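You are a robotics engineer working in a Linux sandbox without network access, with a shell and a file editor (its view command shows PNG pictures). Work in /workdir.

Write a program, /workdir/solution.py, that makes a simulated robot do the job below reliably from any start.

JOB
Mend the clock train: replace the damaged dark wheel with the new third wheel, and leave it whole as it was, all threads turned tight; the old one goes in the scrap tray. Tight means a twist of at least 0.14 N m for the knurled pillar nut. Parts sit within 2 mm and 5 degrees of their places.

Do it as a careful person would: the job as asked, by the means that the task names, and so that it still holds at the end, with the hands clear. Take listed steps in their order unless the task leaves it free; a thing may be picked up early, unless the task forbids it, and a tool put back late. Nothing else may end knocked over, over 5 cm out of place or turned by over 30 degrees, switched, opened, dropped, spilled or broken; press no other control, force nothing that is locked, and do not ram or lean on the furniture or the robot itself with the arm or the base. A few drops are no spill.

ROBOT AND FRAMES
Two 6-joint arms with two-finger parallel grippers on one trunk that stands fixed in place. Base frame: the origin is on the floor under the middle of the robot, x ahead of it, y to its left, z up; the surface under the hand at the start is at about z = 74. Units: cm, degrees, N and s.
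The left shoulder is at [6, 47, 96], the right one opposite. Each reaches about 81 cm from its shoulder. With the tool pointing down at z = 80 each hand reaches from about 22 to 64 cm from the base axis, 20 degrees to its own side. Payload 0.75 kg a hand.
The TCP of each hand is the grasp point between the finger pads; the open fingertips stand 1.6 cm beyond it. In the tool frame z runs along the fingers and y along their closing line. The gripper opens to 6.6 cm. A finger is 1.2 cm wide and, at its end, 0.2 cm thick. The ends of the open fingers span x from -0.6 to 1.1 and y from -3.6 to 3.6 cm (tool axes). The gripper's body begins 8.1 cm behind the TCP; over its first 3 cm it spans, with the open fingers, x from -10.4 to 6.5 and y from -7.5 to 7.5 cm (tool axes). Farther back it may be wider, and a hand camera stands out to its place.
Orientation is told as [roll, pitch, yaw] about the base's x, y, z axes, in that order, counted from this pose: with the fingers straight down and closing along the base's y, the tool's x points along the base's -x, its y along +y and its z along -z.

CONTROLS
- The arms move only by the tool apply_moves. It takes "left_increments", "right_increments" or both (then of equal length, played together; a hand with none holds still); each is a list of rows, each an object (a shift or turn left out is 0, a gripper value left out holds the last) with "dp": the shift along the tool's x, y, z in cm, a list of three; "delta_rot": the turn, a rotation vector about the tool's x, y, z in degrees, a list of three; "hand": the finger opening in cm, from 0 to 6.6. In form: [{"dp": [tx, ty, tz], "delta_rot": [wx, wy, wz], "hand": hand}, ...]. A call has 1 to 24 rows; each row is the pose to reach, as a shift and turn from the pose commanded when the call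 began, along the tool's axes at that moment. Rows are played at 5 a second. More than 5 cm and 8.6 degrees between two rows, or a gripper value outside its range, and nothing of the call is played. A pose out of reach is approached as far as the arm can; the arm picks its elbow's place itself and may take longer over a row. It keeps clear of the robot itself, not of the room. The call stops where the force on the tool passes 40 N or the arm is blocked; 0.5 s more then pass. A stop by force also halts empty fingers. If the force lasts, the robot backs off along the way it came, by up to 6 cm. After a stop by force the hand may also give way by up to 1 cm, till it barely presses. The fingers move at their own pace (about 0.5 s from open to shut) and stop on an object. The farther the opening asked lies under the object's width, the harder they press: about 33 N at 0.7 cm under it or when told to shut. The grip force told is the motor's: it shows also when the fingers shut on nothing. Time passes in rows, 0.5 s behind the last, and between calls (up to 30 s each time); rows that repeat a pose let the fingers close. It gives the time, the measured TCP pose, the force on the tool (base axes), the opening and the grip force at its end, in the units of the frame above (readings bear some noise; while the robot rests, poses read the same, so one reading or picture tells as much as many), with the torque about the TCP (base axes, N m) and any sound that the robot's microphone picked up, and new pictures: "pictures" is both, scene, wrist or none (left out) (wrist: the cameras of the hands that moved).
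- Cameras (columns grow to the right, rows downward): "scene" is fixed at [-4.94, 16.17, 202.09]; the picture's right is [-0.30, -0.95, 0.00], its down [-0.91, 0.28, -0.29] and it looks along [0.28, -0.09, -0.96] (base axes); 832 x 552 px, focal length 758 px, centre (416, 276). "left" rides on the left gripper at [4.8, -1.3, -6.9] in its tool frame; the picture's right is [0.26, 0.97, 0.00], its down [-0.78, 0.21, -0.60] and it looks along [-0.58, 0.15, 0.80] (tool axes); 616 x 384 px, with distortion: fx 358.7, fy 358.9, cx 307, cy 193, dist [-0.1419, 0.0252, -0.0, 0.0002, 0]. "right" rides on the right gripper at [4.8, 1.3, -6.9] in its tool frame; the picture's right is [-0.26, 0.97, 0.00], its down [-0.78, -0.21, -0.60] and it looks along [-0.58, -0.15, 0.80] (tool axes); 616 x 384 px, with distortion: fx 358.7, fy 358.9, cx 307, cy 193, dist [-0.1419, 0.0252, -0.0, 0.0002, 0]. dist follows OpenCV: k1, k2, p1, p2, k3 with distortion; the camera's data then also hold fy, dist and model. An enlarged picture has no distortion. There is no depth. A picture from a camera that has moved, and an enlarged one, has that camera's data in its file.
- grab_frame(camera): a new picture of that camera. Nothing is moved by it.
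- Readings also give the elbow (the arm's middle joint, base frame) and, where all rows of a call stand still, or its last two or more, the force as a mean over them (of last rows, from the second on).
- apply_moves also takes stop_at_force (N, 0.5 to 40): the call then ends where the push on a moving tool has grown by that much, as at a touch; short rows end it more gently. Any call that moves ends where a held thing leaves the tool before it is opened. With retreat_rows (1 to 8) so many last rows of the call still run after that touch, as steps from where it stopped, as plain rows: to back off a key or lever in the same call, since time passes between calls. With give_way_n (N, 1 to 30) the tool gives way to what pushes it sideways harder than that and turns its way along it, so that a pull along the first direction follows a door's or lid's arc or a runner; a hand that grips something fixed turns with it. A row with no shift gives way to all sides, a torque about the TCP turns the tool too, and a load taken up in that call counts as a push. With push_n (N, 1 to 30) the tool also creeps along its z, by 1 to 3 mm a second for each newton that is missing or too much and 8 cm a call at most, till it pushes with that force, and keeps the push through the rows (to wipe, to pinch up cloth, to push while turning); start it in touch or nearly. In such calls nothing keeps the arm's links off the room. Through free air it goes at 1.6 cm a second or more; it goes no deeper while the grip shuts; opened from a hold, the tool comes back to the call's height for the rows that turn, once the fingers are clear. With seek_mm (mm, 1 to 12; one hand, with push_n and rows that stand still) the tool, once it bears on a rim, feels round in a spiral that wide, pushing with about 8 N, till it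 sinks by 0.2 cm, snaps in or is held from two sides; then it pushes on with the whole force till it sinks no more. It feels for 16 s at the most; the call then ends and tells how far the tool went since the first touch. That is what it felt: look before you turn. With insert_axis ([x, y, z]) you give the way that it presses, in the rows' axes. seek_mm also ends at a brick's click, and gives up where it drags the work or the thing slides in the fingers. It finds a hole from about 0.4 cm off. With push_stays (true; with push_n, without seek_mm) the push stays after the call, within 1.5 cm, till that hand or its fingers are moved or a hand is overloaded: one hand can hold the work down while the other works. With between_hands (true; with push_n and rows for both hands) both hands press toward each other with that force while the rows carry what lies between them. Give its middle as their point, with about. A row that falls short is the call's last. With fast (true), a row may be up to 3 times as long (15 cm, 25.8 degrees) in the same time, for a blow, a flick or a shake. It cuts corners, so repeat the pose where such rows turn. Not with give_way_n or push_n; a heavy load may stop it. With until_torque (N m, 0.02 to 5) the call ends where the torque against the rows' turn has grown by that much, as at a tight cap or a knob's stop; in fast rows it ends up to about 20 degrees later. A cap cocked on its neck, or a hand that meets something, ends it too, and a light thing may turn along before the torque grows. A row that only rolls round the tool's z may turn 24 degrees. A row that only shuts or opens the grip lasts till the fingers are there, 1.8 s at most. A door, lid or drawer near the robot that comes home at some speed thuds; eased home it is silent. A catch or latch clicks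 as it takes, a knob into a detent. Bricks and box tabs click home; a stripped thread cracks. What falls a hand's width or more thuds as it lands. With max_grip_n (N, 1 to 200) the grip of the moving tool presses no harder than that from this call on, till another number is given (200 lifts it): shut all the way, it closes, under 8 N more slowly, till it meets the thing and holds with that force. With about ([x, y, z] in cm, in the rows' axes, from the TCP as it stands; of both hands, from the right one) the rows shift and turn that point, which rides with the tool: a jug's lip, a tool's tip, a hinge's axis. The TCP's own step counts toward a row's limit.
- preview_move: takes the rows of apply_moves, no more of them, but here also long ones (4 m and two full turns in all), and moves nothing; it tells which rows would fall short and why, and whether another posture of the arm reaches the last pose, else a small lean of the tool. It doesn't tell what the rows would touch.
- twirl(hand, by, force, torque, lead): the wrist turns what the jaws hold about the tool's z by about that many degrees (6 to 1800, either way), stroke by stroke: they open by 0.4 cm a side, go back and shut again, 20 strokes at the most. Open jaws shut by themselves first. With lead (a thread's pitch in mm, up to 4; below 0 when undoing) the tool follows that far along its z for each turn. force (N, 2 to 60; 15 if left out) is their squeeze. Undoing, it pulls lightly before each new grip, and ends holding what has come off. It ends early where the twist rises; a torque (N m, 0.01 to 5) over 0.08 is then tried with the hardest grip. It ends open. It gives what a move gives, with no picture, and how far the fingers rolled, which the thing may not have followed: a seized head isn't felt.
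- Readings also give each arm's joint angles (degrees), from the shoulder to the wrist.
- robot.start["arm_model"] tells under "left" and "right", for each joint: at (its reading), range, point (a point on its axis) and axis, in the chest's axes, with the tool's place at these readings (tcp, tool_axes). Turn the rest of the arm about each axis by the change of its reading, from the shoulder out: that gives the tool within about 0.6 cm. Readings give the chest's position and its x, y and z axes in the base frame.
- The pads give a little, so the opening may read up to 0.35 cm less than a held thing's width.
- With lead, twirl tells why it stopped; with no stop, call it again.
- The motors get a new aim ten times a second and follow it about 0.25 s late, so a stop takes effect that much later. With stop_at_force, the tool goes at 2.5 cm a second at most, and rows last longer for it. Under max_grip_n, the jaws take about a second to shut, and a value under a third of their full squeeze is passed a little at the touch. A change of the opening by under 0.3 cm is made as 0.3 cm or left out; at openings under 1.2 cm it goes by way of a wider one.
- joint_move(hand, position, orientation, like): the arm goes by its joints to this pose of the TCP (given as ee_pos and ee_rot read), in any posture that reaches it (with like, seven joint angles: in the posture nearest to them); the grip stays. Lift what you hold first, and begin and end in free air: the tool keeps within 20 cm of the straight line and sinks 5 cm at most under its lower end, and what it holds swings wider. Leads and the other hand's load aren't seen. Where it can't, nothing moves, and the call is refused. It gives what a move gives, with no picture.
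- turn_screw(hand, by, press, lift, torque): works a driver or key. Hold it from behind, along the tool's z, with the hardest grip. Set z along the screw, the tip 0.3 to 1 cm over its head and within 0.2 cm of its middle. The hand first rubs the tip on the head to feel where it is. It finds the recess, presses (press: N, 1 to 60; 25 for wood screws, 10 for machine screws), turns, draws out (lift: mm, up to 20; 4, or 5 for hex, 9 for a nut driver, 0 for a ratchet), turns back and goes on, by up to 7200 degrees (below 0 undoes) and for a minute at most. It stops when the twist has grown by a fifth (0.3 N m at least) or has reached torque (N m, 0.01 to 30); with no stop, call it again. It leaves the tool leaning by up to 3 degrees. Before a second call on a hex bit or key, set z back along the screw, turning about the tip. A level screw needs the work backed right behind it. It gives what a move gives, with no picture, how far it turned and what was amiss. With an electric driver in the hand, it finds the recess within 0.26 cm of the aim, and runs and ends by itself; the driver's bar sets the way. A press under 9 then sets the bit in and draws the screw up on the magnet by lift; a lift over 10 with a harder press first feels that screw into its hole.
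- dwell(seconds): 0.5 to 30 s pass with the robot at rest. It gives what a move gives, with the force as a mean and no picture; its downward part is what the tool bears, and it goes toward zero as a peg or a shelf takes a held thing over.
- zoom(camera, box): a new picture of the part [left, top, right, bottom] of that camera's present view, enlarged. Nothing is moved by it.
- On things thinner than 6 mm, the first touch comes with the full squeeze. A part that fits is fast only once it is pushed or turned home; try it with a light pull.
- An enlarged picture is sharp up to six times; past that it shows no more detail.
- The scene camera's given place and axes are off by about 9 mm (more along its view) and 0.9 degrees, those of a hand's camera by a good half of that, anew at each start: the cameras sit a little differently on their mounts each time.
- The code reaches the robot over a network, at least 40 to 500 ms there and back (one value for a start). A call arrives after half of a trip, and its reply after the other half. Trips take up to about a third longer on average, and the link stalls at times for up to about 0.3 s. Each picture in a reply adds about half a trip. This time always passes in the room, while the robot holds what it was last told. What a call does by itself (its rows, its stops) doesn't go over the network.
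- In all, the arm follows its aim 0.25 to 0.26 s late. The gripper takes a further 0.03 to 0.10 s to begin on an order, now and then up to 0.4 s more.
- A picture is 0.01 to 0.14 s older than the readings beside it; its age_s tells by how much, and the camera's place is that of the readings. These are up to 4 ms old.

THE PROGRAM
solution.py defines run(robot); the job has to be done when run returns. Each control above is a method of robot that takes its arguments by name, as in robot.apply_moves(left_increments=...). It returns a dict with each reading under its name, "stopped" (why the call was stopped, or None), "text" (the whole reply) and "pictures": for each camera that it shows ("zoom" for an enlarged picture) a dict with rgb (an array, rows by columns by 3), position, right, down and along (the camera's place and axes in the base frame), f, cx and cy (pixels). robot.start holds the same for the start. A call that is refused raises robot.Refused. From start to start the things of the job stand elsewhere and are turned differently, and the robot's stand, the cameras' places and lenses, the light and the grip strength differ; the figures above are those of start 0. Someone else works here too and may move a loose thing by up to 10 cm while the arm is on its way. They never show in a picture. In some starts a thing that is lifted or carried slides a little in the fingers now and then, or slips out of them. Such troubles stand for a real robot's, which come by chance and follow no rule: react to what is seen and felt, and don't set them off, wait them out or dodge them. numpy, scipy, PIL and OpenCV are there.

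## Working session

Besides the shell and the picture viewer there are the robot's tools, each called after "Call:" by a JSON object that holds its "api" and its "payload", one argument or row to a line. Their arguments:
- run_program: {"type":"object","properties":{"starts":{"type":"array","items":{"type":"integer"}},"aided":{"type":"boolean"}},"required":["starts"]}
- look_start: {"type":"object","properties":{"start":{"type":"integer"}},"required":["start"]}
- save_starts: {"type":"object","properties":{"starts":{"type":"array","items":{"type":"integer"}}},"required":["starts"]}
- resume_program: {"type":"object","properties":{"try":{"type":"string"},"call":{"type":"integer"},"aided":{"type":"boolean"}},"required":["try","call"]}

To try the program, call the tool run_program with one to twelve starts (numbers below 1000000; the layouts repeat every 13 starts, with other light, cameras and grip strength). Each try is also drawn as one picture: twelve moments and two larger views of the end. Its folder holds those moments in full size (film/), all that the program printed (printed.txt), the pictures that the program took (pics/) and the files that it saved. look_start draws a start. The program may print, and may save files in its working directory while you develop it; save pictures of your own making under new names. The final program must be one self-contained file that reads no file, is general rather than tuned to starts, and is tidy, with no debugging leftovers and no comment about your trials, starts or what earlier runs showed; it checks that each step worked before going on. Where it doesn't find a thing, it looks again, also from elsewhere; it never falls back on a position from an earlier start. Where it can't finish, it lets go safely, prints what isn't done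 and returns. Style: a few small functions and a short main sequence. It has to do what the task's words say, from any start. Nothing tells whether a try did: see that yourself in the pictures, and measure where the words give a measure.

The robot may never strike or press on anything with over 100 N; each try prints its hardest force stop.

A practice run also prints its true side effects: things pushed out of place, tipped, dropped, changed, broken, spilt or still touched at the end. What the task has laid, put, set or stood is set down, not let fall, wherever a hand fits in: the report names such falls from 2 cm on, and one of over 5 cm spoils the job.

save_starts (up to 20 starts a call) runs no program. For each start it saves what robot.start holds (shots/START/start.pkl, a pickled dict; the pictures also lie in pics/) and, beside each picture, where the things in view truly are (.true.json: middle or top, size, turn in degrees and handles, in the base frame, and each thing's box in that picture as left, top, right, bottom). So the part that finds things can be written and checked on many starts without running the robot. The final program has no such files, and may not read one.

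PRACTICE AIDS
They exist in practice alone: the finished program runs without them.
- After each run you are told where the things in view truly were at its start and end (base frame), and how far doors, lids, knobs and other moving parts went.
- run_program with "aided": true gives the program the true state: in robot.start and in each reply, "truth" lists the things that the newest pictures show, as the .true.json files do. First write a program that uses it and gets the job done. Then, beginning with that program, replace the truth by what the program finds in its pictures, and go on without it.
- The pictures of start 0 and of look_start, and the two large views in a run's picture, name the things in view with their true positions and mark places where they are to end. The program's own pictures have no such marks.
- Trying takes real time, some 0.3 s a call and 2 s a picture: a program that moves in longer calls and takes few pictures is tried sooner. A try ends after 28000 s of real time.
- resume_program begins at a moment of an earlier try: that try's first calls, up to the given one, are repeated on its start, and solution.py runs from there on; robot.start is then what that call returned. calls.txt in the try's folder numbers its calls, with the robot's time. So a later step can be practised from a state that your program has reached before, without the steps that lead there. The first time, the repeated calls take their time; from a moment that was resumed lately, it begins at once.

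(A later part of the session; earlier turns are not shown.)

```bash
cd /workdir; cat src/40_hand.py
```

```text
# ---------------------------------------------------------------- the arms

MOVING_JOINTS = [0, 1, 3, 4, 5, 6]
TRUNK_FRONT, TRUNK_TOP, LINK_RADIUS = 18.8, 86., 6.5


class Chain:
    """An arm's kinematics, from the model that the robot gives."""

    def __init__(self, start, side):
        model = start['arm_model'][side]
        chest = frame(np.array(start['chest axes']).T, start['chest position'])
        self.at, self.limits = (np.array(model[key], float)[MOVING_JOINTS] for key in ('at', 'range'))
        self.points = carry(chest, model['point'])[MOVING_JOINTS]
        self.axes = np.array([unit(chest[:3, :3] @ model['axis'][j]) for j in MOVING_JOINTS])
        self.tool = chest @ frame(Rotation.from_matrix(np.array(model['tool_axes']).T).as_matrix(), model['tcp'])
        self.shoulder = self.points[1]
        self.arm_length = sum(np.linalg.norm(self.points[b] - self.points[a]) for a, b in ((1, 2), (2, 4)))
        self.hand_length = np.linalg.norm(self.tool[:3, 3] - self.points[4])

    def skeleton(self, joints):
        """The tool's pose, and the places and axes of the joints."""
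        pose, points, axes = np.eye(4), [], []
        for point, axis, rotation in zip(self.points, self.axes, turn(self.axes * (joints - self.at)[:, None])):
            points.append(carry(pose, point))
            axes.append(pose[:3, :3] @ axis)
            pose = pose @ frame(rotation, point - rotation @ point)
        return pose @ self.tool, points, axes

    def forward(self, joints):
        """The tool's pose, and its change (as nudged takes it) for a degree of each joint."""
        pose, points, axes = self.skeleton(joints)
        return pose, np.c_[np.radians(np.cross(axes, pose[:3, 3] - points)), axes].T

    def slack(self, pose):
        """How much farther the arm could stretch toward the wrist's place."""
        wrist = pose[..., :3, 3] - self.hand_length * pose[..., :3, 2]
        return self.arm_length - np.linalg.norm(wrist - self.shoulder, axis=-1)

    def usual_joints(self, goal):
        """A first guess of the joint angles for a pose."""
        outward = bearing(goal[:3, 3] - self.hand_length * goal[:3, 2] - self.shoulder)
        sense = np.sign(self.axes[0, 2])
        return np.array([sense * outward, 25, 60, 0, 85, wrap(sense * (outward - yaw_of(goal)))])

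    def solve(self, goal, joints):
        """Joint angles near the given ones that reach the goal, or None."""
        if self.slack(goal) < .02:
            return None
        joints = np.array(joints, float)
        for _ in range(25):
            pose, slopes = self.forward(joints)
            miss = difference(goal, pose)
            if np.abs(miss).max() < 1e-3:
                joints[5] = wrap(joints[5])
                inside = np.all((joints > self.limits[:, 0] + 3) & (joints < self.limits[:, 1] - 3))
                return joints if inside else None
            step = np.linalg.solve(slopes.T @ slopes + 1e-7 * np.eye(6), slopes.T @ miss)
            joints += step * min(1, 25 / np.abs(step).max())
            joints[2] = max(joints[2], 3)
        return None


class Hand:
    """One arm with its gripper and camera.

    The readings are off, so their error is learnt from pictures of the movement: joint offsets, a shift
    of the base, and a rest that holds only near the last picture. The joints stick, so each is aimed beyond
    its goal by the lag that it has shown in that direction.
    """
    ERROR_SPREAD = np.r_[1.5, 1.5, 1.5, 3, 3, 3, 1.8, 1.8, .5, .07, .07, .07, .25, .25, .25]

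    def __init__(self, robot, side):
        self.robot, self.side = robot, side
        self.chain = Chain(robot.start, side)
        self.error, self.error_doubt = np.zeros(15), np.diag(self.ERROR_SPREAD ** 2)
        self.lag = np.array([[-.29, -1.9, -1.05, -.1, -.08, -.25], [.29, -.45, -.12, .1, .08, .25]])
        self.take(robot.start)
        self.aim = None
        self.last_sight = self.reading
        self.mount = inverse(self.reading) @ View(robot.start['pictures'][side]).pose
        self.gains = np.ones(3)
        self.home = tool_pose(self.chain.shoulder + (38, 0, 13), 0, 0)
        self.part, self.hold = None, None

    def take(self, reply):
        value = {key[len(self.side) + 1:]: item for key, item in reply.items() if key.startswith(self.side + '_')}
        self.reply = reply
        self.reading = frame(Rotation.from_euler('xyz', value['ee_rot'], degrees=True).as_matrix() @ TOOL_DOWN,
                             value['ee_pos'])
        self.gap, self.squeeze, self.force = value['finger_gap'], value['grasp_force'], np.array(value['wrist_force'])
        joints = np.array(value['joint angles'])[MOVING_JOINTS]
        finer = self.chain.solve(self.reading, joints)
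        self.joints = joints if finer is None or np.abs(finer - joints).max() > 1 else finer

    def error_map(self, joints):
        return np.c_[self.chain.forward(joints)[1], np.eye(6)[:, :3], np.eye(6)]

    @property
    def pose(self):
        """Where the tool truly is."""
        return nudged(self.reading, self.error_map(self.joints) @ self.error)

    def pose_at(self, joints):
        return nudged(self.chain.forward(joints)[0], self.error_map(joints) @ self.error)

    def clear_of_trunk(self, joints, gap):
        points = carry(self.chain.forward(joints)[0], np.vstack([finger_points(round(gap, 1)), GRIPPER_BODY]))
        return not np.any((points[:, 0] < TRUNK_FRONT) & (points[:, 2] < TRUNK_TOP))

    def hides(self, pose, eye, points):
        """The share of some points that the arm hides from an eye, with the tool at a pose."""
        joints = self.chain.skeleton(self.joints_for(pose))[1][1:] + [pose[:3, 3]]
        links = np.vstack(np.linspace(joints[:-1], joints[1:], 8)) - eye
        along = np.maximum(links @ unit(points - eye).T, 0)
        return np.mean(np.min(np.sum(links ** 2, 1)[:, None] - along ** 2, 0) < LINK_RADIUS ** 2)

    def lowest_points(self):
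        """Points on the fingers and their load, in the tool's frame."""
        return np.vstack([finger_points(round(self.gap, 1))] + ([self.load.points] if self.part else []))

    @property
    def load(self):
        """The shape of the part that is held, in the tool's frame."""
        return self.part.shape(carry(inverse(self.hold), self.mount[:3, 3]), UP).moved(self.hold)

    def joints_for(self, goal, near=None):
        """The joint readings at which the tool is truly at the goal, or None."""
        joints = self.chain.usual_joints(goal) if near is None else near
        for _ in range(3 if near is None else 2):
            if joints is not None:
                joints = self.chain.solve(nudged(goal, -self.error_map(joints) @ self.error), joints)
        return joints

    def doubt_here(self):
        """Lets the local part of the error fade with the way gone since the last picture."""
        gone = difference(self.reading, self.last_sight)
        keep = np.r_[np.ones(9), np.full(6, .9 * np.exp(-np.linalg.norm(gone / [8, 8, 8, 30, 30, 30])))]
        self.error = self.error * keep
        self.error_doubt = self.error_doubt * np.outer(keep, keep) + np.diag((1 - keep ** 2) * self.ERROR_SPREAD ** 2)
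        self.last_sight = self.reading
        slopes = self.error_map(self.joints)
        return slopes @ self.error_doubt @ slopes.T

    def learn(self, change, doubt):
        """Takes in that the tool was seen at nudged(self.pose, change)."""
        slopes = self.error_map(self.joints)
        gain = self.error_doubt @ slopes.T @ np.linalg.inv(slopes @ self.error_doubt @ slopes.T + doubt)
        self.error = self.error + gain @ change
        self.error_doubt = self.error_doubt - gain @ slopes @ self.error_doubt

    def jump(self, pose):
        """Goes to a pose as read, which makes the commanded pose known."""
        angles = Rotation.from_matrix(pose[:3, :3] @ TOOL_DOWN).as_euler('xyz', degrees=True)
        like = np.insert(self.joints, 2, 0).tolist()
        self.take(self.robot.joint_move(hand=self.side, position=pose[:3, 3].tolist(), orientation=angles.tolist(),
                                        like=like))
        self.aim = self.chain.solve(pose, self.joints)

    def stay(self):
        """Makes the commanded pose known again, as one that leaves the joints where they are."""
        self.jump(self.chain.forward(self.joints + self.lag.mean(0))[0])

    def play(self, aims, gap=None, fast=False, **options):
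        """Commands a row for each set of joint angles, more where the step is long; tells whether all were played."""
        rows, start = [], self.aim
        for aim in aims:
            count = self.rows_between(start, aim, *((13, 25.4) if fast else (4.6, 8.2)))
            rows += list(np.linspace(start, aim, count + 1)[1:])
            start = aim
        for first in range(0, len(rows), 24):
            back = inverse(self.chain.forward(self.aim)[0])
            steps = [back @ self.chain.forward(row)[0] for row in rows[first:first + 24]]
            increments = [{'dp': step[:3, 3].tolist(), 'delta_rot': turn_of(step[:3, :3]).tolist(),
                           **({} if gap is None else {'hand': float(gap)})} for step in steps]
            self.take(self.robot.apply_moves(**{self.side + '_increments': increments}, fast=fast, **options))
            self.aim, stopped = rows[first:first + 24][-1], self.reply['stopped']
            if stopped or 'push_n' in options:
                self.stay()
            if self.part and gap is None and self.gap < self.part.width - .4:
                part, self.part = self.part, None
                raise Lost(f'the {part.name} slipped out of the fingers')
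            if stopped:
                return False
        return True

    def rows_between(self, start, end, shift, swing):
        """How many rows it takes from one set of joint angles to another, by at most so much a row."""
        poses = [self.chain.forward(q)[0] for q in np.linspace(start, end, int(np.abs(end - start).max() / 30) + 2)]
        steps = np.array([difference(b, a) for a, b in zip(poses, poses[1:])])
        size = np.max(np.linalg.norm(steps.reshape(-1, 2, 3), axis=2) / [shift, swing])
        return max(1, int(np.ceil(size * len(steps) * (1 if len(steps) == 1 and size <= 1 else 1.06))))

    def aim_at(self, joints, before):
        """What to command to get from one set of joint angles to another."""
        return joints + self.lag.mean(0) + np.clip((joints - before) / .03, -1, 1) * (self.lag[1] - self.lag[0]) / 2

    def note_lag(self, before, ways):
        """Learns from the joints that were to move in free air, each up (1) or down (-1)."""
        for j in np.flatnonzero(ways):
            edge = int(ways[j] > 0)
            change = self.aim[j] - self.joints[j] - self.lag[edge, j]
            if (self.joints[j] - before[j]) * ways[j] > .1 or change * ways[j] > 0 or j > 2:
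                self.lag[edge, j] += .25 * np.clip(change, -.6, .6)
                self.lag[1 - edge, j] += (.25 if j > 2 else .1) * np.clip(change, -.6, .6)

    def aims_along(self, path, least=0.):
        """What to command for a path of joint angles; a joint that moves by less than least in all is left slack."""
        return [self.aim_at(b, np.where(np.ptp(path, axis=0) > least, a, b)) for a, b in zip(path, path[1:])]

    def follow(self, path, speed=4., free=True, **options):
        """Goes through a list of joint angles, by speed cm a row."""
        rows = [self.joints]
        for joints in path:
            count = self.rows_between(rows[-1], joints, speed, min(7.5, 4 * speed))
            rows += list(np.linspace(rows[-1], joints, count + 1)[1:])
        aims = self.aims_along(rows)
        done = self.play(aims + aims[-1:], **options)
        if free and done and np.abs(self.joints - path[-1]).max() > 3.5:
            self.stay()
            done = self.play([self.aim_at(path[-1], self.joints)] * 2)
        if free and (not done or np.abs(self.joints - path[-1]).max() > 5):
            self.stay()
            raise Failed(f'the {self.side} arm was held up on its way')
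        if free:
            last_leg = path[-1] - ([rows[0]] + list(path))[-2]
            self.note_lag(rows[0], np.sign(last_leg) * (np.abs(last_leg) > .3))
        return done

    def straight(self, start, goal, joints):
        """The joint angles along the straight way between two true poses, or None."""
        way, path = difference(goal, start), [joints]
        count = int(max(np.linalg.norm(way[:3]) / 3, np.linalg.norm(way[3:]) / 8)) + 1
        for share in np.arange(1, count + 1) / count:
            path.append(self.joints_for(nudged(start, way * share), path[-1]))
            if path[-1] is None:
                return None
        return path[1:]

    def line(self, goal, **options):
        """Goes straight to a true pose."""
        path = self.straight(self.pose, goal, self.joints)
        if path is None:
            raise Failed(f'a place is out of the {self.side} arm\'s reach')
        return self.follow(path, **options)

    def slopes_at(self, point):
        """How a point of the tool shifts, and how the tool turns, for a degree of each joint."""
        pose, slopes = self.chain.forward(self.joints)
        slopes[:3] += np.radians(np.cross(slopes[3:].T, pose[:3, :3] @ point)).T
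        return slopes

    def settle(self, goal, point=FINGERTIP, across=.07, height=.12, twist=1.5, tries=5):
        """Brings a point of the tool to its place in the goal pose; the wrist takes up what the arm cannot."""
        target = carry(goal, point)
        for _ in range(tries):
            pose = self.pose
            miss = np.r_[target - carry(pose, point), difference(goal, pose)[3:]]
            if np.linalg.norm(miss[:2]) < across and abs(miss[2]) < height and np.linalg.norm(miss[3:]) < twist:
                return True
            step = self.best_step(self.slopes_at(point), miss, np.r_[across / 3, across / 3, height, [twist / 2] * 3])
            before = self.joints
            if not self.play([self.aim_at(before + step, before)]):
                return False
            self.note_lag(before, np.sign(step))
        return False

    @staticmethod
    def best_step(slopes, miss, tolerance):
        """The joint step that best cancels a miss, leaving out the joints that would have too little to do."""
        least, used = np.array([.15, .15, .25, 0, 0, .3]), np.ones(6, bool)
        while True:
            step = np.zeros(6)
            step[used] = np.linalg.lstsq(slopes[:, used] / tolerance[:, None], miss / tolerance, rcond=None)[0]
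            idle = used & (np.abs(step) < least)
            if not idle.any():
                return step
            used[np.argmax(np.where(idle, 1 - np.abs(step) / (least + 1e-9), -1))] = False

    def relax(self):
        """Stops pressing on what the tool touches."""
        self.play([self.joints + self.lag.mean(0)])

    def grip(self, gap):
        self.play([self.aim] * 2, gap)

    def seize(self, part, grasp):
        """Notes that the fingers have shut on a part, which they were to take with a grasp."""
        slide = difference(inverse(self.pose) @ part.pose, inverse(grasp)) * [1, 0, 1, 0, 1, 0]
        self.part, self.hold = part, nudged(inverse(grasp), slide)

    def picture(self):
        view = View(self.robot.grab_frame(camera=self.side)['pictures'][self.side], self.gains)
        view.pose = self.pose @ self.mount
        return view

    def unhidden(self, view):
        """A picture of this hand less what the fingers and their load hide."""
        shape = fingers_shape(self.gap) + self.load if self.part else fingers_shape(self.gap)
        return view.without(shape.moved(self.pose))

    def find_mount(self, latest):
        """Finds how the camera sits, from the open fingers in its first and its latest picture."""
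        views = [View(self.robot.start['pictures'][self.side], self.gains), latest]
        shape, given = fingers_shape(self.gap), self.mount
        trials = []
        for depth in np.arange(-1.5, 1.6, .3):
            points = carry(inverse(shifted(given, given[:3, 2] * depth)), shape.points)
            for view in views:
                slide, score = best_slide(view, shape, view.pixels(points), 64, 3)
                trials.append((score, given[:3, 2] * depth - given[:3, :2] @ slide / view.f * points[0, 2]))
        terms = [(view, shape, lambda x: carry(inverse(nudged(given, x)), shape.points)) for view in views]
        fits = [Fit(terms, [.6] * 3 + [.35] * 3, np.r_[shift, 0, 0, 0], (16, 10, 5, 3, 3))
                for _, shift in sorted(trials, key=lambda trial: -trial[0])[:4]]
        best = max(fits, key=lambda fit: fit.support)
        if best.support > .6:
            self.mount = nudged(given, best.x)
        return best.support > .6

    def sight(self, view, shape):
        """Corrects the tool's place, and the view's, from a picture of a shape that stands in the room."""
        spread = np.sqrt(np.diag(self.doubt_here())) + [.08, .08, .08, .3, .3, .3]
        pose, seen = self.pose, self.unhidden(view)
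        terms = [(seen, shape, lambda x: carry(inverse(nudged(pose, x) @ self.mount), shape.points))]
        fits = [Fit(terms, spread, reaches=(8, 5, 3, 3))]
        lost = spread[3:].max() > 1.5
        if lost or fits[0].support < .5:
            for yaw in (-7, -3.5, 0, 3.5, 7) if lost else (0,):
                turned = swung(pose, shape.points.mean(0), UP * yaw)
                pixels = seen.pixels(terms[0][2](difference(turned, pose)))
                slide, _ = best_slide(seen, shape, pixels, 130 if lost else 40, 4)
                camera = turned @ self.mount
                swing = camera[:3, :2] @ np.degrees([slide[1], -slide[0]]) / view.f
                start = difference(swung(turned, camera[:3, 3], swing), pose)
                fits.append(Fit(terms, spread + [.2, .2, .2, .7, .7, .7], start, (20, 12, 8, 5, 3, 3)))
        fit = max(fits, key=lambda each: each.merit)
        if fit.support < (.55 if lost else .4) or fit.count < (120 if lost else 20):
            return False
        self.learn(fit.x, fit.doubt + np.diag([.01, .01, .01, .03, .03, .03]) ** 2)
        view.pose = self.pose @ self.mount
        return True

    def gauge(self, view):
        """Measures how the held part sits between the pads, if a view shows it well enough."""
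        seen = self.part.seen_in(self, view, self.pose @ self.hold)
        if seen is not None:
            self.hold = inverse(self.pose) @ seen

    def feel(self, point, place):
        """Corrects the tool's place from the fingers having shut on something fixed, midway between them."""
        self.doubt_here()
        across = np.r_[self.pose[:3, 1], 0, 0, 0]
        miss = (place - carry(self.pose, point)) @ across[:3]
        self.learn(miss * across, 1e3 * (np.eye(6) - np.outer(across, across)) + .06 ** 2 * np.eye(6))
```

```bash
cd /workdir; cat src/50_bench.py
```

```text
# ---------------------------------------------------------------- the things and the table

class Thing:
    """Something on the table: it has a shape, the rests in which it may lie, and a pose once it is found."""
    rests, pose, half_height, wobble, feet, least_edges = (np.eye(4),), None, 0, (1, 1, 8), np.zeros((1, 3)), 50
    astray = lodged = False

    def guesses(self, place):
        """For each rest, the ways in which it may lie at a place."""
        return [[spun(azimuth, (*place[:2], TABLE)) @ rest for azimuth in self.azimuths] for rest in self.rests]

    def middle(self, pose):
        return carry(pose, UP * self.half_height)

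    def borne_out(self, view, pose):
        """The pose in which it lies by its marks, when its outline fits a view in the given one; or None."""
        return pose

    @property
    def bulk(self):
        """The room that it takes up."""
        return as_seen(self.shape, self.pose, self.pose[:3, 3] + UP * 50).moved(self.pose)


class Movement(Thing):
    name, azimuths = 'movement', range(0, 180, 8)

    def __init__(self):
        self.fitted = {*ARBORS, 'bridge', *PILLARS}

    def shape(self, eye, up):
        return movement_shape(self.fitted)


class Tray(Thing):
    name, azimuths, floor = 'scrap tray', range(0, 180, 15), .4

    def shape(self, eye, up):
        return Shape([('red', slab(5.5, 6.5, .4, 0, 2.4))])

    def holds(self, place):
        return np.all(np.abs(carry(inverse(self.pose), place)[:2]) < (5, 6))

    @property
    def bulk(self):
        walls = [slab(.3, 6.5, .1, 0, 2.4) + (side * 5.2, 0, 0) for side in (-1, 1)]
        walls += [slab(5.5, .3, .1, 0, 2.4) + (0, side * 6.2, 0) for side in (-1, 1)]
        return Shape([('red', solid) for solid in walls + [slab(5.5, 6.5, .4, 0, self.floor)]]).moved(self.pose)


class Part(Thing):
    """A part of the movement, with the ways to hold it. A grasp is the tool's pose in the part's frame.

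    Held at one of its leans, the part can be fitted; the other holds only serve to move it. It meets its hole
    or stud at the height entry over its seat, and is clear of all at the height lift. The fingers dig so much
    deeper than the grasp, if nothing is in their way.
    """
    spins = seat_spins = range(0, 360, 15)
    other_holds, twist, sidestep, dig, step_back, look_back, roll = (), 1.5, 0, 0, 5, 0, 0

    def __init__(self, name, key, movement, place):
        self.name, self.key = name, key
        self.pose = self.seat = movement.pose @ frame(position=place)
        self.fitted = True

    @property
    def seated(self):
        """Its pose while it is fitted."""
        return self.seat

    def grasp(self, spin, lean, height=None):
        point = self.pad_point(lean)
        corner = (FINGERTIP + (.5, 0, 0) - point)[[0, 2]] @ heading(90 - abs(lean))[:2]
        return tool_pose(UP * (height or self.lowest_hold + corner), spin, lean, point)

    def pad_point(self, lean):
        return FINGERTIP

    def tipping(self, grasp):
        """How it is turned from its usual rest as it is set down with a grasp."""
        return np.eye(4)

    def blindness(self, poses):
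        """How badly the camera would make the part out over its seat, from each of the tool poses."""
        return 0

    def seen_in(self, hand, view, pose):
        """Its pose, which is about the given one, as the camera of the hand that holds it shows it; or None."""
        view = view.without(fingers_shape(hand.gap).moved(hand.pose))
        return between_pads(view, self.shape, pose, hand.pose, (0, -10, 10))


class Nut(Part):
    """undone counts its turns from tight; after so many TURNS it only rests on its stud."""
    PITCH, TURNS, undone, look_back = .1, 6, 0, 18
    shape = staticmethod(nut_shape)
    width, opening, lowest_hold, half_height, least_edges = 2.16, 3.3, .27, .7, 16
    entry, lift, leans, azimuths = STUD_TOP - NUT_SEAT, 3., (0, 15, 23, 30, 37), range(0, 180, 15)
    footprint, feet = circle(1.7, 0), np.vstack([circle(.65, 0), cylinder(1.08, .3, 1.4)])
    rests = np.eye(4), frame(turn([0, 180, 0]), UP * 1.4), frame(turn([0, 90, 0]), (-.7, 0, 1.08))
    other_holds = [(way * lean, .8) for lean in (57, 72, 90, 142) for way in (-1, 1)]

    def guesses(self, place):
        upright, upside_down, on_side = super().guesses(place)
        return [upright[:1], upside_down[:1], on_side] if self.astray else [upright[:1]]

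    def borne_out(self, view, pose):
        """Where the end toward the camera is plain, it has no collar. On its side it has to stand out all round."""
        middle = carry(pose, UP * .85)
        if abs(pose[2, 2]) > .5:
            rings = middle + [circle(radius, .55) for radius in np.arange(.5, .83, .04)]
            light = sample(view.rgb.mean(2), view.project(rings))
            plain = not self.astray or np.median(np.ptp(light, axis=0)) < .125 * light.mean()
            return pose if plain == (pose[2, 2] > 0) else swung(pose, middle, pose[:3, 0] * 180)
        to_eye = view.pose[:3, 3] - middle
        toward, away = sorted((pose, swung(pose, middle, UP * 180)), key=lambda each: each[:3, 2] @ to_eye)
        face, collar = circle(.88, .3)[[4, 5, 6, 18, 19, 20]], circle(.6, .1)[[9, 10, 11, 13, 14, 15]]
        plain = view.colour(carry(toward, collar))[0] < 1.35 * view.colour(carry(toward, face))[0]
        return None if view.share(middle + circle(2, 0), 'steel') > .25 else away if plain else toward

    @property
    def seated(self):
        return shifted(self.seat, UP * self.PITCH * np.clip(self.undone, 0, self.TURNS))

    def pad_point(self, lean):
        """Leaning pads reach past the stud, so that the knurl lies on them with all its height."""
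        return FINGERTIP + ((lean / 100, 0, 0) if abs(lean) < 45 else (0, 0, -.5 if abs(lean) < 120 else -.1))

    def tipping(self, grasp):
        """Taken from its side or from below, it is set on its rim, and tips into the nearest rest by itself."""
        lean = angle(grasp[:3, 2], -UP)
        tipped = swung(np.eye(4), UP * self.half_height, (0, (lean - 36) * (lean > 45), 0))
        return shifted(tipped, -UP * carry(tipped, self.feet)[:, 2].min())

    def seen_in(self, hand, view, pose):
        """Only its top shows well, which tells the line of sight but neither the distance nor a tilt."""
        if angle(pose[:3, 2], -hand.pose[:3, 2]) > 45:
            return None
        colour = ' '.join(f'{value:.0f}' for value in view.colour(carry(pose, circle(.68, 1.4))))
        middle = carry(pose, UP * 1.4)
        top = Shape([(colour, circle(1, 1.4)), ('no ' + colour, circle(.32, 1.4))]).moved(pose)
        slide, score = best_slide(view, top, view.project(top.points), 25, 1)
        eye = view.pose[:3, 3]
        seen = eye + unit(view.ray(view.project(middle) + slide)) * np.linalg.norm(middle - eye)
        return shifted(pose, seen - middle) if score > .2 else None


class Bridge(Part):
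    width, opening, lowest_hold, half_height = 2., 3.4, .05, .2
    entry, lift, leans, azimuths = STUD_TOP - BRIDGE_SEAT, 4.5, (0, 12, 24), range(0, 360, 6)
    spins, seat_spins, twist, dig = (0, 180), (0,), .5, .4
    footprint = np.vstack([lattice((-9.7, -1, 0), (9.7, 1, 0)), lattice((-1, -1.8, 0), (1, 1.8, 0))])

    def shape(self, eye, up):
        return bridge_shape() + Shape([('no bright', circle(.17, .4, x)) for x in ARBORS.values()])

    def borne_out(self, view, pose):
        """Its long edges fit anywhere along it, so the hole of each jewel in view has to be dark."""
        holes = [carry(pose, circle(.06, .4, x)) for x in ARBORS.values()]
        return pose if all(view.share(hole, 'bright') < .5 for hole in holes) else None

    def seen_in(self, hand, view, pose):
        """Its edges are lost against the brass behind it, but its jewels always show between the fingers."""
        return between_pads(view, jewels_shape, pose, hand.pose, (0, -4, 4, -8, 8, -13, 13, -18, 18))


class Wheel(Part):
    width, opening, half_height, wobble, sidestep, step_back, least_edges = .6, 1.6, 3.3, (10, 10, 10), .2, 0, 62
    entry, lift, leans, azimuths = PLATE_TOP - WHEEL_SEAT, 8., (27, 34, 20), range(0, 360, 10)
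    roll, look_back = 12, 28
    other_holds = [(-27, None)] + [(way * lean, height) for way in (-1, 1) for lean, height in (
        (45, None), (60, None), (75, None), (88, 5.5), (88, 1.5), (105, 1.5), (120, 1.5))]
    footprint = np.vstack([lattice((-3, -.8, 0), (3, .8, 0)), lattice((-1, -2.5, 0), (1.8, 2.5, 0))])

    def __init__(self, name, key, movement, material='bright'):
        super().__init__(name, key, movement, (ARBORS[key], 0, WHEEL_SEAT))
        radius, low, high = DISCS[key]
        self.material, self.lowest_hold = material, high + .5
        self.studs = Shape([(None, cylinder(.35, BRIDGE_SEAT, STUD_TOP, x)) for x in PILLARS]).moved(movement.pose)
        self.feet = np.vstack([circle(.15, 0), cylinder(radius, low, high), UP * 6.6])
        self.rests = [self.lying(tilt, height) for tilt, height in (
            (np.degrees(np.arctan2(low, radius - .15)), .13), (np.degrees(np.arctan2(6.6 - high, -radius)), None),
            (30, .1), (45, .1))]

    @staticmethod
    def lying(tilt, height):
        """The wheel tipped over by so much, with its middle over the origin; on its top pivot without a height."""
        axis = turn([0, tilt, 0])[:, 2]
        return frame(turn([0, tilt, 0]), (-3.3 * axis[0], 0, -6.6 * axis[2] if height is None else height))

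    def shape(self, eye, up):
        return wheel_shape(self.key, self.material, eye)

    def pad_point(self, lean):
        """The more the arbor crosses the pads, the farther back it has to lie."""
        return FINGERTIP - UP * max(56 - abs(90 - abs(lean)), 0) / 100

    def tipping(self, grasp):
        """Held from beyond its lower end, it is set on its rim, and tips into its rest by itself."""
        radius, low, _ = DISCS[self.key]
        return swung(np.eye(4), np.array([radius, 0, low]), (0, 20 * (grasp[2, 2] > .1), 0))

    def blindness(self, poses):
        """Seen along the train, it has brass behind it."""
        return 1.5 * (poses[:, :3, 1] @ self.seat[:3, 1]) ** 4

    def standing_pose(self, views):
        """How it leans in its hole, and how clearly the bright top of its arbor shows that; upright if unseen."""
        foot, tilts = carry(self.seat, UP * self.entry), lattice((-15, -15, 0), (15, 15, 0), .7)
        tilts = tilts[np.linalg.norm(tilts, axis=1) < 16.5]
        tops = foot + 5.4 * turn(tilts)[:, None, :, 2] + circle(.2, 0)
        gleam = np.mean([view.without(self.studs).gleam(tops + .15 * unit((view.pose[:3, 3] - foot) * [1, 1, 0]))
                         for view in views], (0, 2))
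        best = np.argmax(gleam - np.linalg.norm(tilts, axis=1) / 100)
        return swung(self.seat, foot, tilts[best] * (gleam[best] > .5)), gleam[best]

    def lodged_pose(self, views, room):
        """How it lies among some points in the room, and how clearly its arbor's gleam in several views shows that.

        Random lines through the brightest points are scored, and the best are varied by less and less.
        """
        heights, random = np.arange(-.6, 7.3, .4), np.random.default_rng(0)
        steel = (np.abs(heights - self.half_height) < 3.4) & (np.abs(heights - DISCS[self.key][2]) > .3)
        points = room[np.argsort(-sum(view.gleam(room) for view in views))[:1000]].repeat(80, 0)
        axes = unit(random.normal(size=points.shape))
        ends = points - axes * random.uniform(0, 6.6, (len(axes), 1))
        for spread in (.4, .3, .2, .15, .1, .05, 0):
            lines = ends[:, None] + axes[:, None] * heights[:, None]
            _, aside, up = carry(inverse(self.seat), ends + self.half_height * axes).T
            broadside = [1 - (axes @ unit(points[0] - view.pose[:3, 3])) ** 2 for view in views]
            scores = np.mean(np.array([view.gleam(lines) @ (2 * steel - 1) for view in views]) * broadside, 0)
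            scores *= (axes[:, 2] < .94) * (np.abs(aside) < 6.5) * (up < 5.4) / steel.sum()
            best = np.argsort(-scores)[:300].repeat(30)
            ends, tops = (lines[best, k] + spread * random.normal(size=(len(best), 3)) for k in (0, -1))
            axes = unit(tops - ends)
            ends = ends - axes * heights[0]
        return frame(Rotation.align_vectors(axes[:1], [UP])[0].as_matrix(), ends[0]), scores.max()


class Bench:
    """The table as the scene camera shows it, in square cells: the mat, and how high leaflets and blocks may stand."""
    CELL, CORNER, SIZE, BLOCK = .25, np.array([0, -70]), (380, 560), 2.

    def __init__(self, view, movement):
        self.places = np.dstack(np.mgrid[:self.SIZE[0], :self.SIZE[1]]) * self.CELL + self.CORNER
        pixels = view.project(np.dstack([self.places, np.full(self.SIZE, TABLE)]))
        colours, seen = sample(view.rgb, pixels), sample(view.valid, pixels)
        mat, paper, wood = (likeness(colours, name) * seen > .5 for name in ('mat', 'paper', 'wood'))
        offsets, away = self.places - movement[:2, 3], movement[:2, 1] * np.sign(movement[:2, 1] @ movement[:2, 3])
        self.mat = self.closed(mat, 3)
        leaflets = self.slopes(self.closed(paper & (offsets @ away > 6), 5), offsets)
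        blocks = self.blocks(wood, (np.linalg.norm(offsets, axis=2) < 36) & (leaflets == 0))
        self.heights = np.maximum(leaflets, self.BLOCK * blocks)
        self.tops = self.BLOCK * self.closed(blocks, 7, cv2.MORPH_ERODE)

    @staticmethod
    def closed(mask, size, kind=cv2.MORPH_CLOSE):
        return cv2.morphologyEx(mask.astype(np.uint8), kind, np.ones((size, size), np.uint8))

    def blocks(self, wood, near):
        """The broad patches of wood on the mat."""
        inside = np.zeros(self.SIZE, np.uint8)
        paint(inside, np.argwhere(self.closed(self.mat * near, 9, cv2.MORPH_OPEN))[:, ::-1], 0, 1)
        return cv2.morphologyEx(inside * wood, cv2.MORPH_OPEN, cv2.getStructuringElement(cv2.MORPH_ELLIPSE, (17, 17)))

    def slopes(self, paper, offsets):
        """Each large sheet of paper is taken for a leaflet that rises steeply from its edge nearest the movement."""
        heights = np.zeros(self.SIZE)
        for contour in cv2.findContours(paper, cv2.RETR_EXTERNAL, cv2.CHAIN_APPROX_SIMPLE)[0]:
            if cv2.contourArea(contour) * self.CELL ** 2 > 150:
                inside = self.closed(cv2.fillPoly(np.zeros_like(paper), [contour], 1), 41) > 0
                nearest = offsets[inside][np.linalg.norm(offsets[inside], axis=1).argmin()]
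                heights[inside] = np.clip(2.9 * (offsets[inside] - nearest) @ unit(nearest), 1, 28)
        return heights

    def cells(self, points):
        return np.clip((points[..., :2] - self.CORNER) / self.CELL + .5, 0, np.array(self.SIZE) - 1).astype(int)

    def read(self, layer, points):
        cells = self.cells(points)
        return layer[cells[..., 0], cells[..., 1]]

    def widened(self, layer, by):
        return cv2.dilate(layer, np.ones((2 * round(by / self.CELL) + 1,) * 2, np.uint8))


class Relief:
    """The bench with the known shapes on it, as the gripper has to keep clear of it, with so much to spare.

    room is how far the free mat reaches round each cell. The fingers keep over the known heights, and the
    gripper's body over the rough ones, which allow for clutter wherever there is no mat.
    """
    CLUTTER = 3.

    def __init__(self, bench, shapes, spare):
        self.bench, self.spare, tops = bench, spare, np.zeros(bench.SIZE, np.float32)
        solids = [corners for shape in shapes for _, corners in shape.solids]
        for corners in sorted(solids, key=lambda corners: corners[:, 2].max()):
            paint(tops, bench.cells(corners)[:, ::-1], 0, corners[:, 2].max() - TABLE)
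        self.room = cv2.distanceTransform(bench.mat * (tops == 0), cv2.DIST_L2, 5) * bench.CELL
        tops = np.maximum(tops, bench.heights)
        tops[bench.places[..., 0] < TRUNK_FRONT - 2.5] = TRUNK_TOP - TABLE
        self.known = bench.widened(tops, .25 + spare)
        self.rough = bench.widened(np.maximum(tops, self.CLUTTER * (bench.mat == 0)), 1 + spare)

    def height_over(self, layer, points):
        return np.min(points[..., 2] - self.bench.read(layer, points), -1) - TABLE

    def clears(self, poses, gap, margin=-.1):
        """Whether the gripper keeps over what is under it, at a pose or at each of several."""
        fingers = self.height_over(self.known, carry(poses, finger_points(round(gap, 1))))
        return np.minimum(fingers, self.height_over(self.rough, carry(poses, GRIPPER_BODY)) - .9 - self.spare) > margin

    def allows(self, hand, pose, gap, margin=-.1, bend=17):
        """Whether a hand can take a pose with its elbow and wrist bent, and clear of the things and the robot."""
        joints = hand.joints_for(pose) if self.clears(pose, gap, margin) else None
        bent = joints is not None and joints[2] > bend + 4 * self.spare and joints[4] > 12
        return bent and hand.clear_of_trunk(joints, gap)

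    def workable(self, hand, pose, part, rise):
        """Whether a hand can come down on a part from so high."""
        above = shifted(pose, UP * rise)
        return self.allows(hand, pose, part.opening) and self.allows(hand, above, part.opening, bend=14)

    def passable(self, hand, start, end):
        """Whether the way between two sets of joint angles leads through free air."""
        points = np.vstack([hand.lowest_points(), GRIPPER_BODY])
        return all(self.height_over(self.rough, carry(hand.pose_at(joints), points)) > 1.2
                   and hand.clear_of_trunk(joints, hand.gap) for joints in np.linspace(start, end, 25)[1:-1])
```

```bash
cd /workdir; cat src/60_workshop.py src/70_plan.py
```

```text
# ---------------------------------------------------------------- finding things and moving about

class Workshop:
    """Both hands, the things on the table, and the ways to look and to move. One hand works at a time."""
    SEARCH_PLACES = [(x, y) for x in (32, 54) for y in (-24, 0, 24)]

    def __init__(self, robot):
        self.robot, self.busy, self.parts = robot, None, []
        self.eye, self.camera_fix, self.gains = robot.start['pictures']['scene']['position'], np.eye(4), np.ones(3)
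        self.hands = [Hand(robot, side) for side in ('right', 'left')]
        self.movement, self.tray = Movement(), Tray()

    def survey(self):
        """Finds the movement, the tray and the free mat, and lets each hand learn where it truly is."""
        for hand in self.hands:
            hand.jump(hand.home)
        view = self.overview()
        self.gains = view.balance()
        self.bench = Bench(view, spun(90, (*np.mean(self.SEARCH_PLACES, 0), TABLE)))
        seen = self.search(self.movement)
        self.movement.pose = spun(bearing(seen[:3, 0]), (*seen[:2, 3], TABLE))
        self.camera_fix = self.movement.pose @ inverse(seen)
        self.tray.pose = self.search(self.tray)
        view = self.overview()
        self.bench, self.first_picture = Bench(view.without(*self.others()), self.movement.pose), view.rgb
        self.hands = [hand for hand in self.hands[::-1] if self.calibrate(hand)]
        if not self.hands:
            raise Failed('no hand camera shows the movement')

    def viewpoints(self, hand, target):
        """The poses from which a hand's camera sees a point from afar."""
        point = hand.mount[:3, 3] + 28 * hand.mount[:3, :3] @ unit([0, -.1, 1])
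        poses = [tool_pose(target, bearing(target - hand.chain.shoulder) + yaw, lean, point)
                 for lean in (-8, 4, 16) for yaw in (-15, 15, -40, 40)]
        relief = self.relief()
        return [pose for pose in poses if relief.allows(hand, pose, FULL_GAP, 5, 25)]

    def calibrate(self, hand):
        """Looks at the movement, if need be from several places; tells whether it was made out."""
        for pose in self.viewpoints(hand, carry(self.movement.pose, UP * 4))[:4]:
            self.travel(hand, pose)
            view = hand.picture()
            hand.gains = hand.gains * view.balance()
            if hand.find_mount(view) and hand.sight(view, self.movement.bulk):
                self.check_direction(view)
                return True
        return False

    def check_direction(self, view):
        """Turns the movement's frame round if the bridge's jewels lie the other way."""
        rings = np.vstack([circle(.3, NUT_SEAT, x) for x in ARBORS.values()])
        self.movement.pose = max((self.movement.pose @ spun(half) for half in (0, 180)),
                                 key=lambda pose: view.share(carry(pose, rings), 'no brass'))

    def loose_parts(self):
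        return [part for part in self.parts if not part.fitted and all(hand.part is not part for hand in self.hands)]

    def others(self, thing=None):
        """The shapes of all that stands on the table, but for one thing and what the hands hold."""
        self.movement.fitted = {part.key for part in self.parts if part.fitted} if self.parts else self.movement.fitted
        things = [self.movement, self.tray] + self.loose_parts()
        shapes = [each.bulk for each in things if each is not thing and each.pose is not None]
        if thing in self.parts and thing.fitted:
            shapes[0] = movement_shape(self.movement.fitted - {thing.key}).moved(self.movement.pose)
        return shapes

    def relief(self, thing=None, spare=0):
        return Relief(self.bench, self.others(thing), spare)

    def scene_view(self, reply):
        view = View(next(iter(reply['pictures'].values())), self.gains)
        view.pose = self.camera_fix @ view.pose
        return view

    def clear_view(self):
        """Parks the hands. An arm that would then hide much of the table from the scene camera swings inward."""
        table = lattice((24, -30, TABLE), (62, 30, TABLE), 3)
        for hand in self.hands:
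            inward = -UP * np.sign(hand.home[1, 3])
            poses = [swung(hand.home, hand.chain.shoulder, inward * yaw) for yaw in (0, 35, 50, 65)]
            best = np.argmin(np.array([hand.hides(pose, self.eye, table) for pose in poses]) + [0, .2, .22, .24])
            if best:
                if np.linalg.norm((hand.pose - poses[best])[:3, 3]) > 5:
                    self.park()
                    self.busy = hand
                    hand.follow([hand.joints_for(poses[best])])
                return
        self.park()

    def overview(self):
        self.clear_view()
        return self.scene_view(self.robot.grab_frame(camera='scene'))

    def close_up(self, overview, place, radius=14):
        self.clear_view()
        size = np.array(overview.valid.shape[::-1])
        half = np.minimum(size / size[1] * radius * overview.f / np.linalg.norm(place - overview.pose[:3, 3]), size / 2)
        middle = np.clip(overview.project(place), half, size - half)
        box = np.r_[middle - half, middle + half].astype(int).tolist()
        return self.scene_view(self.robot.zoom(camera='scene', box=box))

    def hand_view(self, place):
        """A picture of a place on the table from the nearest hand that gets to see it, or None."""
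        for hand in sorted(self.hands, key=lambda hand: abs(hand.home[1, 3] - place[1])):
            for pose in self.viewpoints(hand, np.r_[place[:2], TABLE]):
                self.travel(hand, pose, FULL_GAP)
                return hand.unhidden(hand.picture())
        return None

    def masked(self, view, thing):
        """A view less the things that could be taken for the given one."""
        solids = [solid for shape in self.others(thing) for solid in shape.solids if solid[0] not in ('wood', 'red')]
        return view.without(Shape(solids)) if solids else view

    def spot(self, view, thing, place, reach):
        """The pose of a thing that a view shows within reach of a place, or None."""
        spread = [1, 1, 1.2, 1, 1, 6] if thing is self.movement else [.8, .8, .6, *thing.wobble]
        view = self.masked(view, thing)
        fit = locate(view, thing.shape, thing.guesses(place), reach, spread)
        enough = fit.support > .5 and fit.count * max(fit.support + .3, 1) > thing.least_edges
        pose = thing.borne_out(view, fit.pose) if enough else None
        if pose is None or thing is self.movement:
            return pose
        return self.grounded(thing, pose, thing.middle(pose) - view.pose[:3, 3])

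    def grounded(self, thing, pose, way):
        """The pose slid along a line till the thing rests on the table, in the tray or, if it fell, on a block."""
        place = thing.middle(pose)
        in_tray = thing is not self.tray and self.tray.holds(place)
        ground = TABLE + (self.tray.floor if in_tray else thing.astray * self.bench.read(self.bench.tops, place))
        return shifted(pose, way * (ground - carry(pose, thing.feet)[:, 2].min()) / way[2])

    def outlooks(self, thing):
        """The scene camera's view, then the hands' from place to place; each with its places and a closer look.

        What has gone astray is only sought where the scene has changed.
        """
        overview = self.overview()
        if thing.astray:
            change = np.abs(cv2.blur(np.log((overview.rgb + 20) / (self.first_picture + 20)), (3, 3))).max(2)
            overview.valid *= cv2.dilate(np.uint8(change > .25), np.ones((19, 19), np.uint8))
        yield overview, self.SEARCH_PLACES, lambda place: self.close_up(overview, place)
        for place in self.SEARCH_PLACES:
            view = self.hand_view(place)
            if view:
                yield view, [place], lambda near: self.hand_view(near) or view

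    def search(self, thing):
        """Looks for a thing all over the table, and gives its pose."""
        for view, places, closer in self.outlooks(thing):
            guesses, tried = [pose for place in places for poses in thing.guesses(place) for pose in poses], []
            for pose in candidates(self.masked(view, thing), thing.shape, guesses, 13):
                place = thing.middle(pose)
                if len(tried) < len(places) + 1 and all(np.linalg.norm(place - other) > 3 for other in tried):
                    tried.append(place)
                    found = self.spot(closer(place), thing, place, 3)
                    if found is not None:
                        return found
        raise Failed(f'the {thing.name} is nowhere to be seen')

    def search_movement(self, wheel):
        """Looks from several sides for a wheel that lies among the others; gives its pose, or None."""
        views = [self.close_up(self.overview(), wheel.middle(wheel.seat))]
        for hand in self.hands:
            for pose in self.viewpoints(hand, wheel.middle(wheel.seat))[2:4]:
                self.travel(hand, pose, FULL_GAP)
                views.append(hand.unhidden(self.look(hand)))
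        views = [view.without(*(part.bulk for part in self.loose_parts() if part is not wheel)) for view in views]
        pose, clarity = wheel.lodged_pose(views, carry(self.movement.pose, lattice((-13, -7.5, 1), (13, 7.5, 9), .3)))
        return pose if clarity > (.55 if wheel.standing_pose(views)[1] > .65 else .3) else None

    def review(self, things):
        """Finds things anew, in case they were moved. One that does not show keeps its last place."""
        view = self.overview()
        for thing in things:
            place = thing.middle(thing.pose)
            seen = self.spot(self.close_up(view, place), thing, place, 4)
            with contextlib.suppress(Failed):
                thing.pose = self.search(thing) if seen is None else seen

    def look(self, hand):
        """A picture of a hand's camera; the hand's place is corrected by what it shows of the movement."""
        view = hand.picture()
        hand.sight(view, self.others()[0])
        return view

    def raised(self, hand, pose, height):
        """The pose lifted till fingers and load are at a height, and drawn in as far as the arm's length demands."""
        pose = shifted(pose, UP * max(0, height - carry(pose, hand.lowest_points()).min(0)[2]))
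        for _ in range(12):
            joints = hand.joints_for(pose)
            if joints is not None and joints[2] > 14:
                break
            pose = shifted(pose, .6 * unit((hand.chain.shoulder - pose[:3, 3]) * [1, 1, 0]))
        return pose

    def lift(self, hand, by):
        hand.line(self.raised(hand, shifted(hand.pose, UP * by), TABLE), speed=1.5)

    def travel(self, hand, goal, gap=None):
        """Takes a hand to a pose: up, over whatever lies between, and down. To a near one it may go straight."""
        if self.busy is not hand:
            self.park()
        self.busy, relief = hand, self.relief()
        for height in [TABLE] * int(np.linalg.norm((goal - hand.pose)[:3, 3]) < 4) + [86, 91, 97, 103]:
            first, second = (self.raised(hand, pose, height) for pose in (hand.pose, goal))
            up, top = hand.straight(hand.pose, first, hand.joints), hand.joints_for(second)
            down = None if top is None else hand.straight(second, goal, top)
            if up and down and relief.passable(hand, up[-1], top):
                return hand.follow(up + [top] + down, gap=gap)
        raise Failed(f'the {hand.side} hand finds no free way')

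    def come_over(self, hand, part, goal, gap=None):
        """Takes a hand over a part's seat. Leaning there, its camera sees little, so it first looks from behind."""
        back = shifted(goal, goal[:3, 2] * [-1, -1, 0] * part.look_back + UP)
        if not part.lodged and np.linalg.norm((back - goal)[:2, 3]) > 3 and self.relief().allows(hand, back, hand.gap):
            self.travel(hand, back, gap)
            self.look(hand)
        self.travel(hand, goal, gap)

    def park(self):
        """Takes the hand that is at work out of the way."""
        if self.busy:
            self.travel(self.busy, self.busy.home)
            self.busy = None


# ---------------------------------------------------------------- planning
# A hold is (its effort, hand, lean, height): one way to have a part in the fingers, whatever the spin.

HOVER, SPARES, STEADY_BEND = 4., (1.25, .5, 0), 40


def effort(hand, poses):
    """How awkward a tool pose, or each of several, is for an arm; infinite out of its reach."""
    slack = hand.chain.slack(poses)
    twist = wrap(bearing(poses[..., :3, 1].T) - 90 - bearing((poses[..., :3, 3] - hand.chain.shoulder).T))
    lean, roll = np.degrees([np.arccos(-poses[..., 2, 2].clip(-1, 1)), np.arcsin(np.abs(poses[..., 2, 1]).clip(0, 1))])
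    return np.where(slack > .5, lean / 40 + (twist / 110) ** 2 + roll / 15 + np.maximum(0, 4 - slack) / 3, np.inf)


def sweep(relief, hand, nut, lean):
    """The first and the last spin of the widest stroke that a hand can give a nut with its arm steady."""
    outward = bearing(carry(inverse(nut.seat), hand.chain.shoulder)) + 180
    runs = [[outward]]
    for spin in outward + np.arange(-160, 161, 5):
        if relief.allows(hand, nut.seat @ nut.grasp(spin, lean), nut.opening, bend=STEADY_BEND):
            runs[-1].append(spin)
        else:
            runs.append([spin + 5])
    widest = max(runs, key=len)
    return widest[min(1, len(widest) - 1)], widest[-1]


def seat_poses(relief, hand, part, hold):
    """The tool poses that put a held part on its seat, each with its effort, the easiest first."""
    poses = np.array([part.seat @ spun(spin) @ inverse(hold) for spin in part.seat_spins])
    efforts = effort(hand, poses) + part.blindness(poses)
    for index in np.argsort(efforts):
        if efforts[index] < np.inf and relief.workable(hand, poses[index], part, part.lift):
            yield efforts[index], poses[index]


def fitting_holds(shop, part):
    """The holds in which a part can be taken from its seat or put on it."""
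    holds, relief = [], shop.relief(part)
    for hand in shop.hands:
        for rank, lean in enumerate(part.leans):
            if isinstance(part, Nut):
                first, last = sweep(relief, hand, part, lean)
                midway = effort(hand, part.seat @ part.grasp((first + last) / 2, lean))
                efforts = [600 / (last - first) + lean / 25 + midway] if last - first > 35 else []
            else:
                efforts = [next(seat_poses(relief, hand, part, inverse(part.grasp(spin, lean))), [np.inf])[0] + rank / 2
                           for spin in part.spins[:2]]
            holds += [(min(efforts), hand, lean, None)] if min(efforts, default=np.inf) < np.inf else []
    if not holds:
        raise Failed(f'the seat of the {part.name} is out of reach')
    return sorted(holds, key=lambda hold: hold[0])


def all_holds(shop, part):
    ways = [(lean, None) for lean in part.leans] + list(part.other_holds)
    return [(0, hand, *way) for hand in shop.hands for way in ways]


def grasps(relief, part, pose, holds, spins):
    """Each hold and grasp with which a part can be taken from a pose, the easiest first."""
    options = [(hold, part.grasp(spin, *hold[2:])) for hold in holds for spin in spins]
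    efforts = [hold[0] + effort(hold[1], pose @ grasp) for hold, grasp in options]
    rise = part.lift if part.fitted and pose is part.pose else HOVER
    for index in np.argsort(efforts):
        hold, grasp = options[index]
        if efforts[index] < np.inf and relief.workable(hold[1], pose @ grasp, part, rise):
            yield hold, grasp


def lying_poses(shop, relief, part, in_tray):
    """All poses in which a part could be laid in the tray, or on free mat; and the drawbacks of each.

    The nuts are to leave the mat beside the movement to the bridge, and no wheel is to roll against the trunk.
    """
    bench, poses, drawbacks = shop.bench, [], []
    free = np.insert(bench.places[::6, ::6][relief.room[::6, ::6] > 1], 2, TABLE, axis=1)
    places = carry(shop.tray.pose, [UP * shop.tray.floor]) if in_tray else free
    detour = np.linalg.norm(places - part.seat[:3, 3], axis=1) / 20
    if isinstance(part, Wheel):
        detour += 2 * ramp(places[:, 0], TRUNK_FRONT + 11, TRUNK_FRONT + 5)
    if isinstance(part, Nut):
        detour += 1.5 * ramp(np.abs(carry(inverse(shop.movement.pose), places)[:, 0]), 16, 11)
    for azimuth in bearing(shop.movement.pose[:3, 0]) + np.arange(0, 360, 15):
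        room = bench.read(relief.room, places[:, None] + carry(spun(azimuth), part.footprint)).min(1) + in_tray
        poses += [spun(azimuth, place) @ part.rests[0] for place in places[room > .6]]
        drawbacks += list((1 / room.clip(.6, 4) + detour)[room > .6])
    return np.reshape(poses, (-1, 4, 4)), np.array(drawbacks)


def resting_pose(shop, hand, part, grasp, holds, spare):
    """Where a hand best lays a part: on the mat, for one of the holds to take it again; without any, in the tray."""
    relief = shop.relief(part, spare)
    lying, drawbacks = lying_poses(shop, relief, part, not holds)
    takers = [(extra, other, lying @ part.grasp(half, *way)) for extra, other, *way in holds for half in (0, 180)]
    later = np.array([extra + effort(other, poses) for extra, other, poses in takers] or [0 * drawbacks])
    poses = np.concatenate([lying @ part.tipping(grasp) @ spun(half - yaw_of(grasp)) for half in (0, 180)])
    poses[:, 2, 3] += np.clip(TABLE - carry(poses @ grasp, finger_points(part.opening)[:60])[..., 2].min(1), 0, 1.7)
    efforts = effort(hand, poses @ grasp) + np.tile(drawbacks + later.min(0), 2)
    order = np.argsort(efforts)[:np.isfinite(efforts).sum()]
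    for batch in np.array_split(order, len(order) // 200 + 1):
        batch = batch[relief.clears(poses[batch] @ grasp, part.opening)]
        places = batch % max(len(lying), 1)
        clear = [relief.clears(taken[places], part.opening) & (cost[places] < later.min(0)[places] + 1.5)
                 for (_, _, taken), cost in zip(takers, later)]
        for index in batch[np.any(clear, 0)][:20] if holds else batch:
            rest = lying[index % len(lying)]
            rolled = [swung(rest, rest[:3, 3], UP * roll) for roll in {0, part.roll * spare, -part.roll * spare}]
            if relief.workable(hand, poses[index] @ grasp, part, HOVER) and (
                    not holds or all(any(grasps(relief, part, pose, holds, (0, 180))) for pose in rolled)):
                return poses[index]
    return None


def first_move(shop, part, holds, next_holds):
    """A hand and grasp, of the holds, to take a part with, and a pose to lay it in for the next holds; or None."""
    for spare in SPARES + (-.25,) * (not part.fitted):
        relief, useless = shop.relief(part, 0 if part.fitted else min(spare, .5)), []
        for hold, grasp in grasps(relief, part, part.pose, holds, part.spins):
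            pose = None if hold in useless else resting_pose(shop, hold[1], part, grasp, next_holds, max(spare, 0))
            if pose is not None:
                return hold[1], grasp, pose
            useless.append(hold)
    return None


def drag_move(shop, part):
    """A hand, its pose with the shut fingertips on a part, and the way to draw that into the open; or None."""
    relief, outline, top = shop.relief(part, -.25), carry(part.pose, part.footprint), part.bulk.points[:, 2].max()
    touches = [(hand, tool_pose(np.r_[part.middle(part.pose)[:2], top], yaw, lean, FINGERTIP))
               for hand in shop.hands for lean in (0, 15, 30, 45) for yaw in range(0, 360, 30)]
    touches = [touch for touch in sorted(touches, key=lambda touch: effort(*touch)) if relief.allows(*touch, 0, -.5)]
    ways = [length * heading(azimuth) for length in (3, 5, 8) for azimuth in range(0, 360, 20)]
    ways.sort(key=lambda way: np.linalg.norm(way) / 4 - shop.bench.read(relief.room, outline + way).clip(0, 2).min())
    for way in ways:
        blocked = [np.sum(shop.bench.read(relief.known, outline + way * share) > 0) for share in np.linspace(0, 1, 6)]
        if blocked[-1] == 0 and max(np.diff(blocked)) <= 0 and any(
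                grasps(shop.relief(part, .5), part, shifted(part.pose, way), all_holds(shop, part), part.spins)):
            for hand, pose in touches:
                if all(relief.allows(hand, shifted(pose, shift), 0) for shift in (way, UP * HOVER, way + UP * HOVER)):
                    return hand, pose, way
    return None


def last_move(shop, hand, holds):
    """The pose in which a hand is to lay its part, and the grasp; at a pinch it is laid askew, or for any hold."""
    part, grasp = hand.part, inverse(hand.hold)
    options = [(grasp, holds, spare) for spare in SPARES]
    options += [(grasp @ swung(np.eye(4), FINGERTIP, (0, tilt, 0)), holds, 0) for tilt in (5, -5, 10, -10)]
    for grasp, takers, spare in options + [(grasp, all_holds(shop, part), 0)]:
        pose = resting_pose(shop, hand, part, grasp, takers, spare)
        if pose is not None:
            return pose, grasp
    raise Failed(f'there is no place to lay the {part.name}')
```

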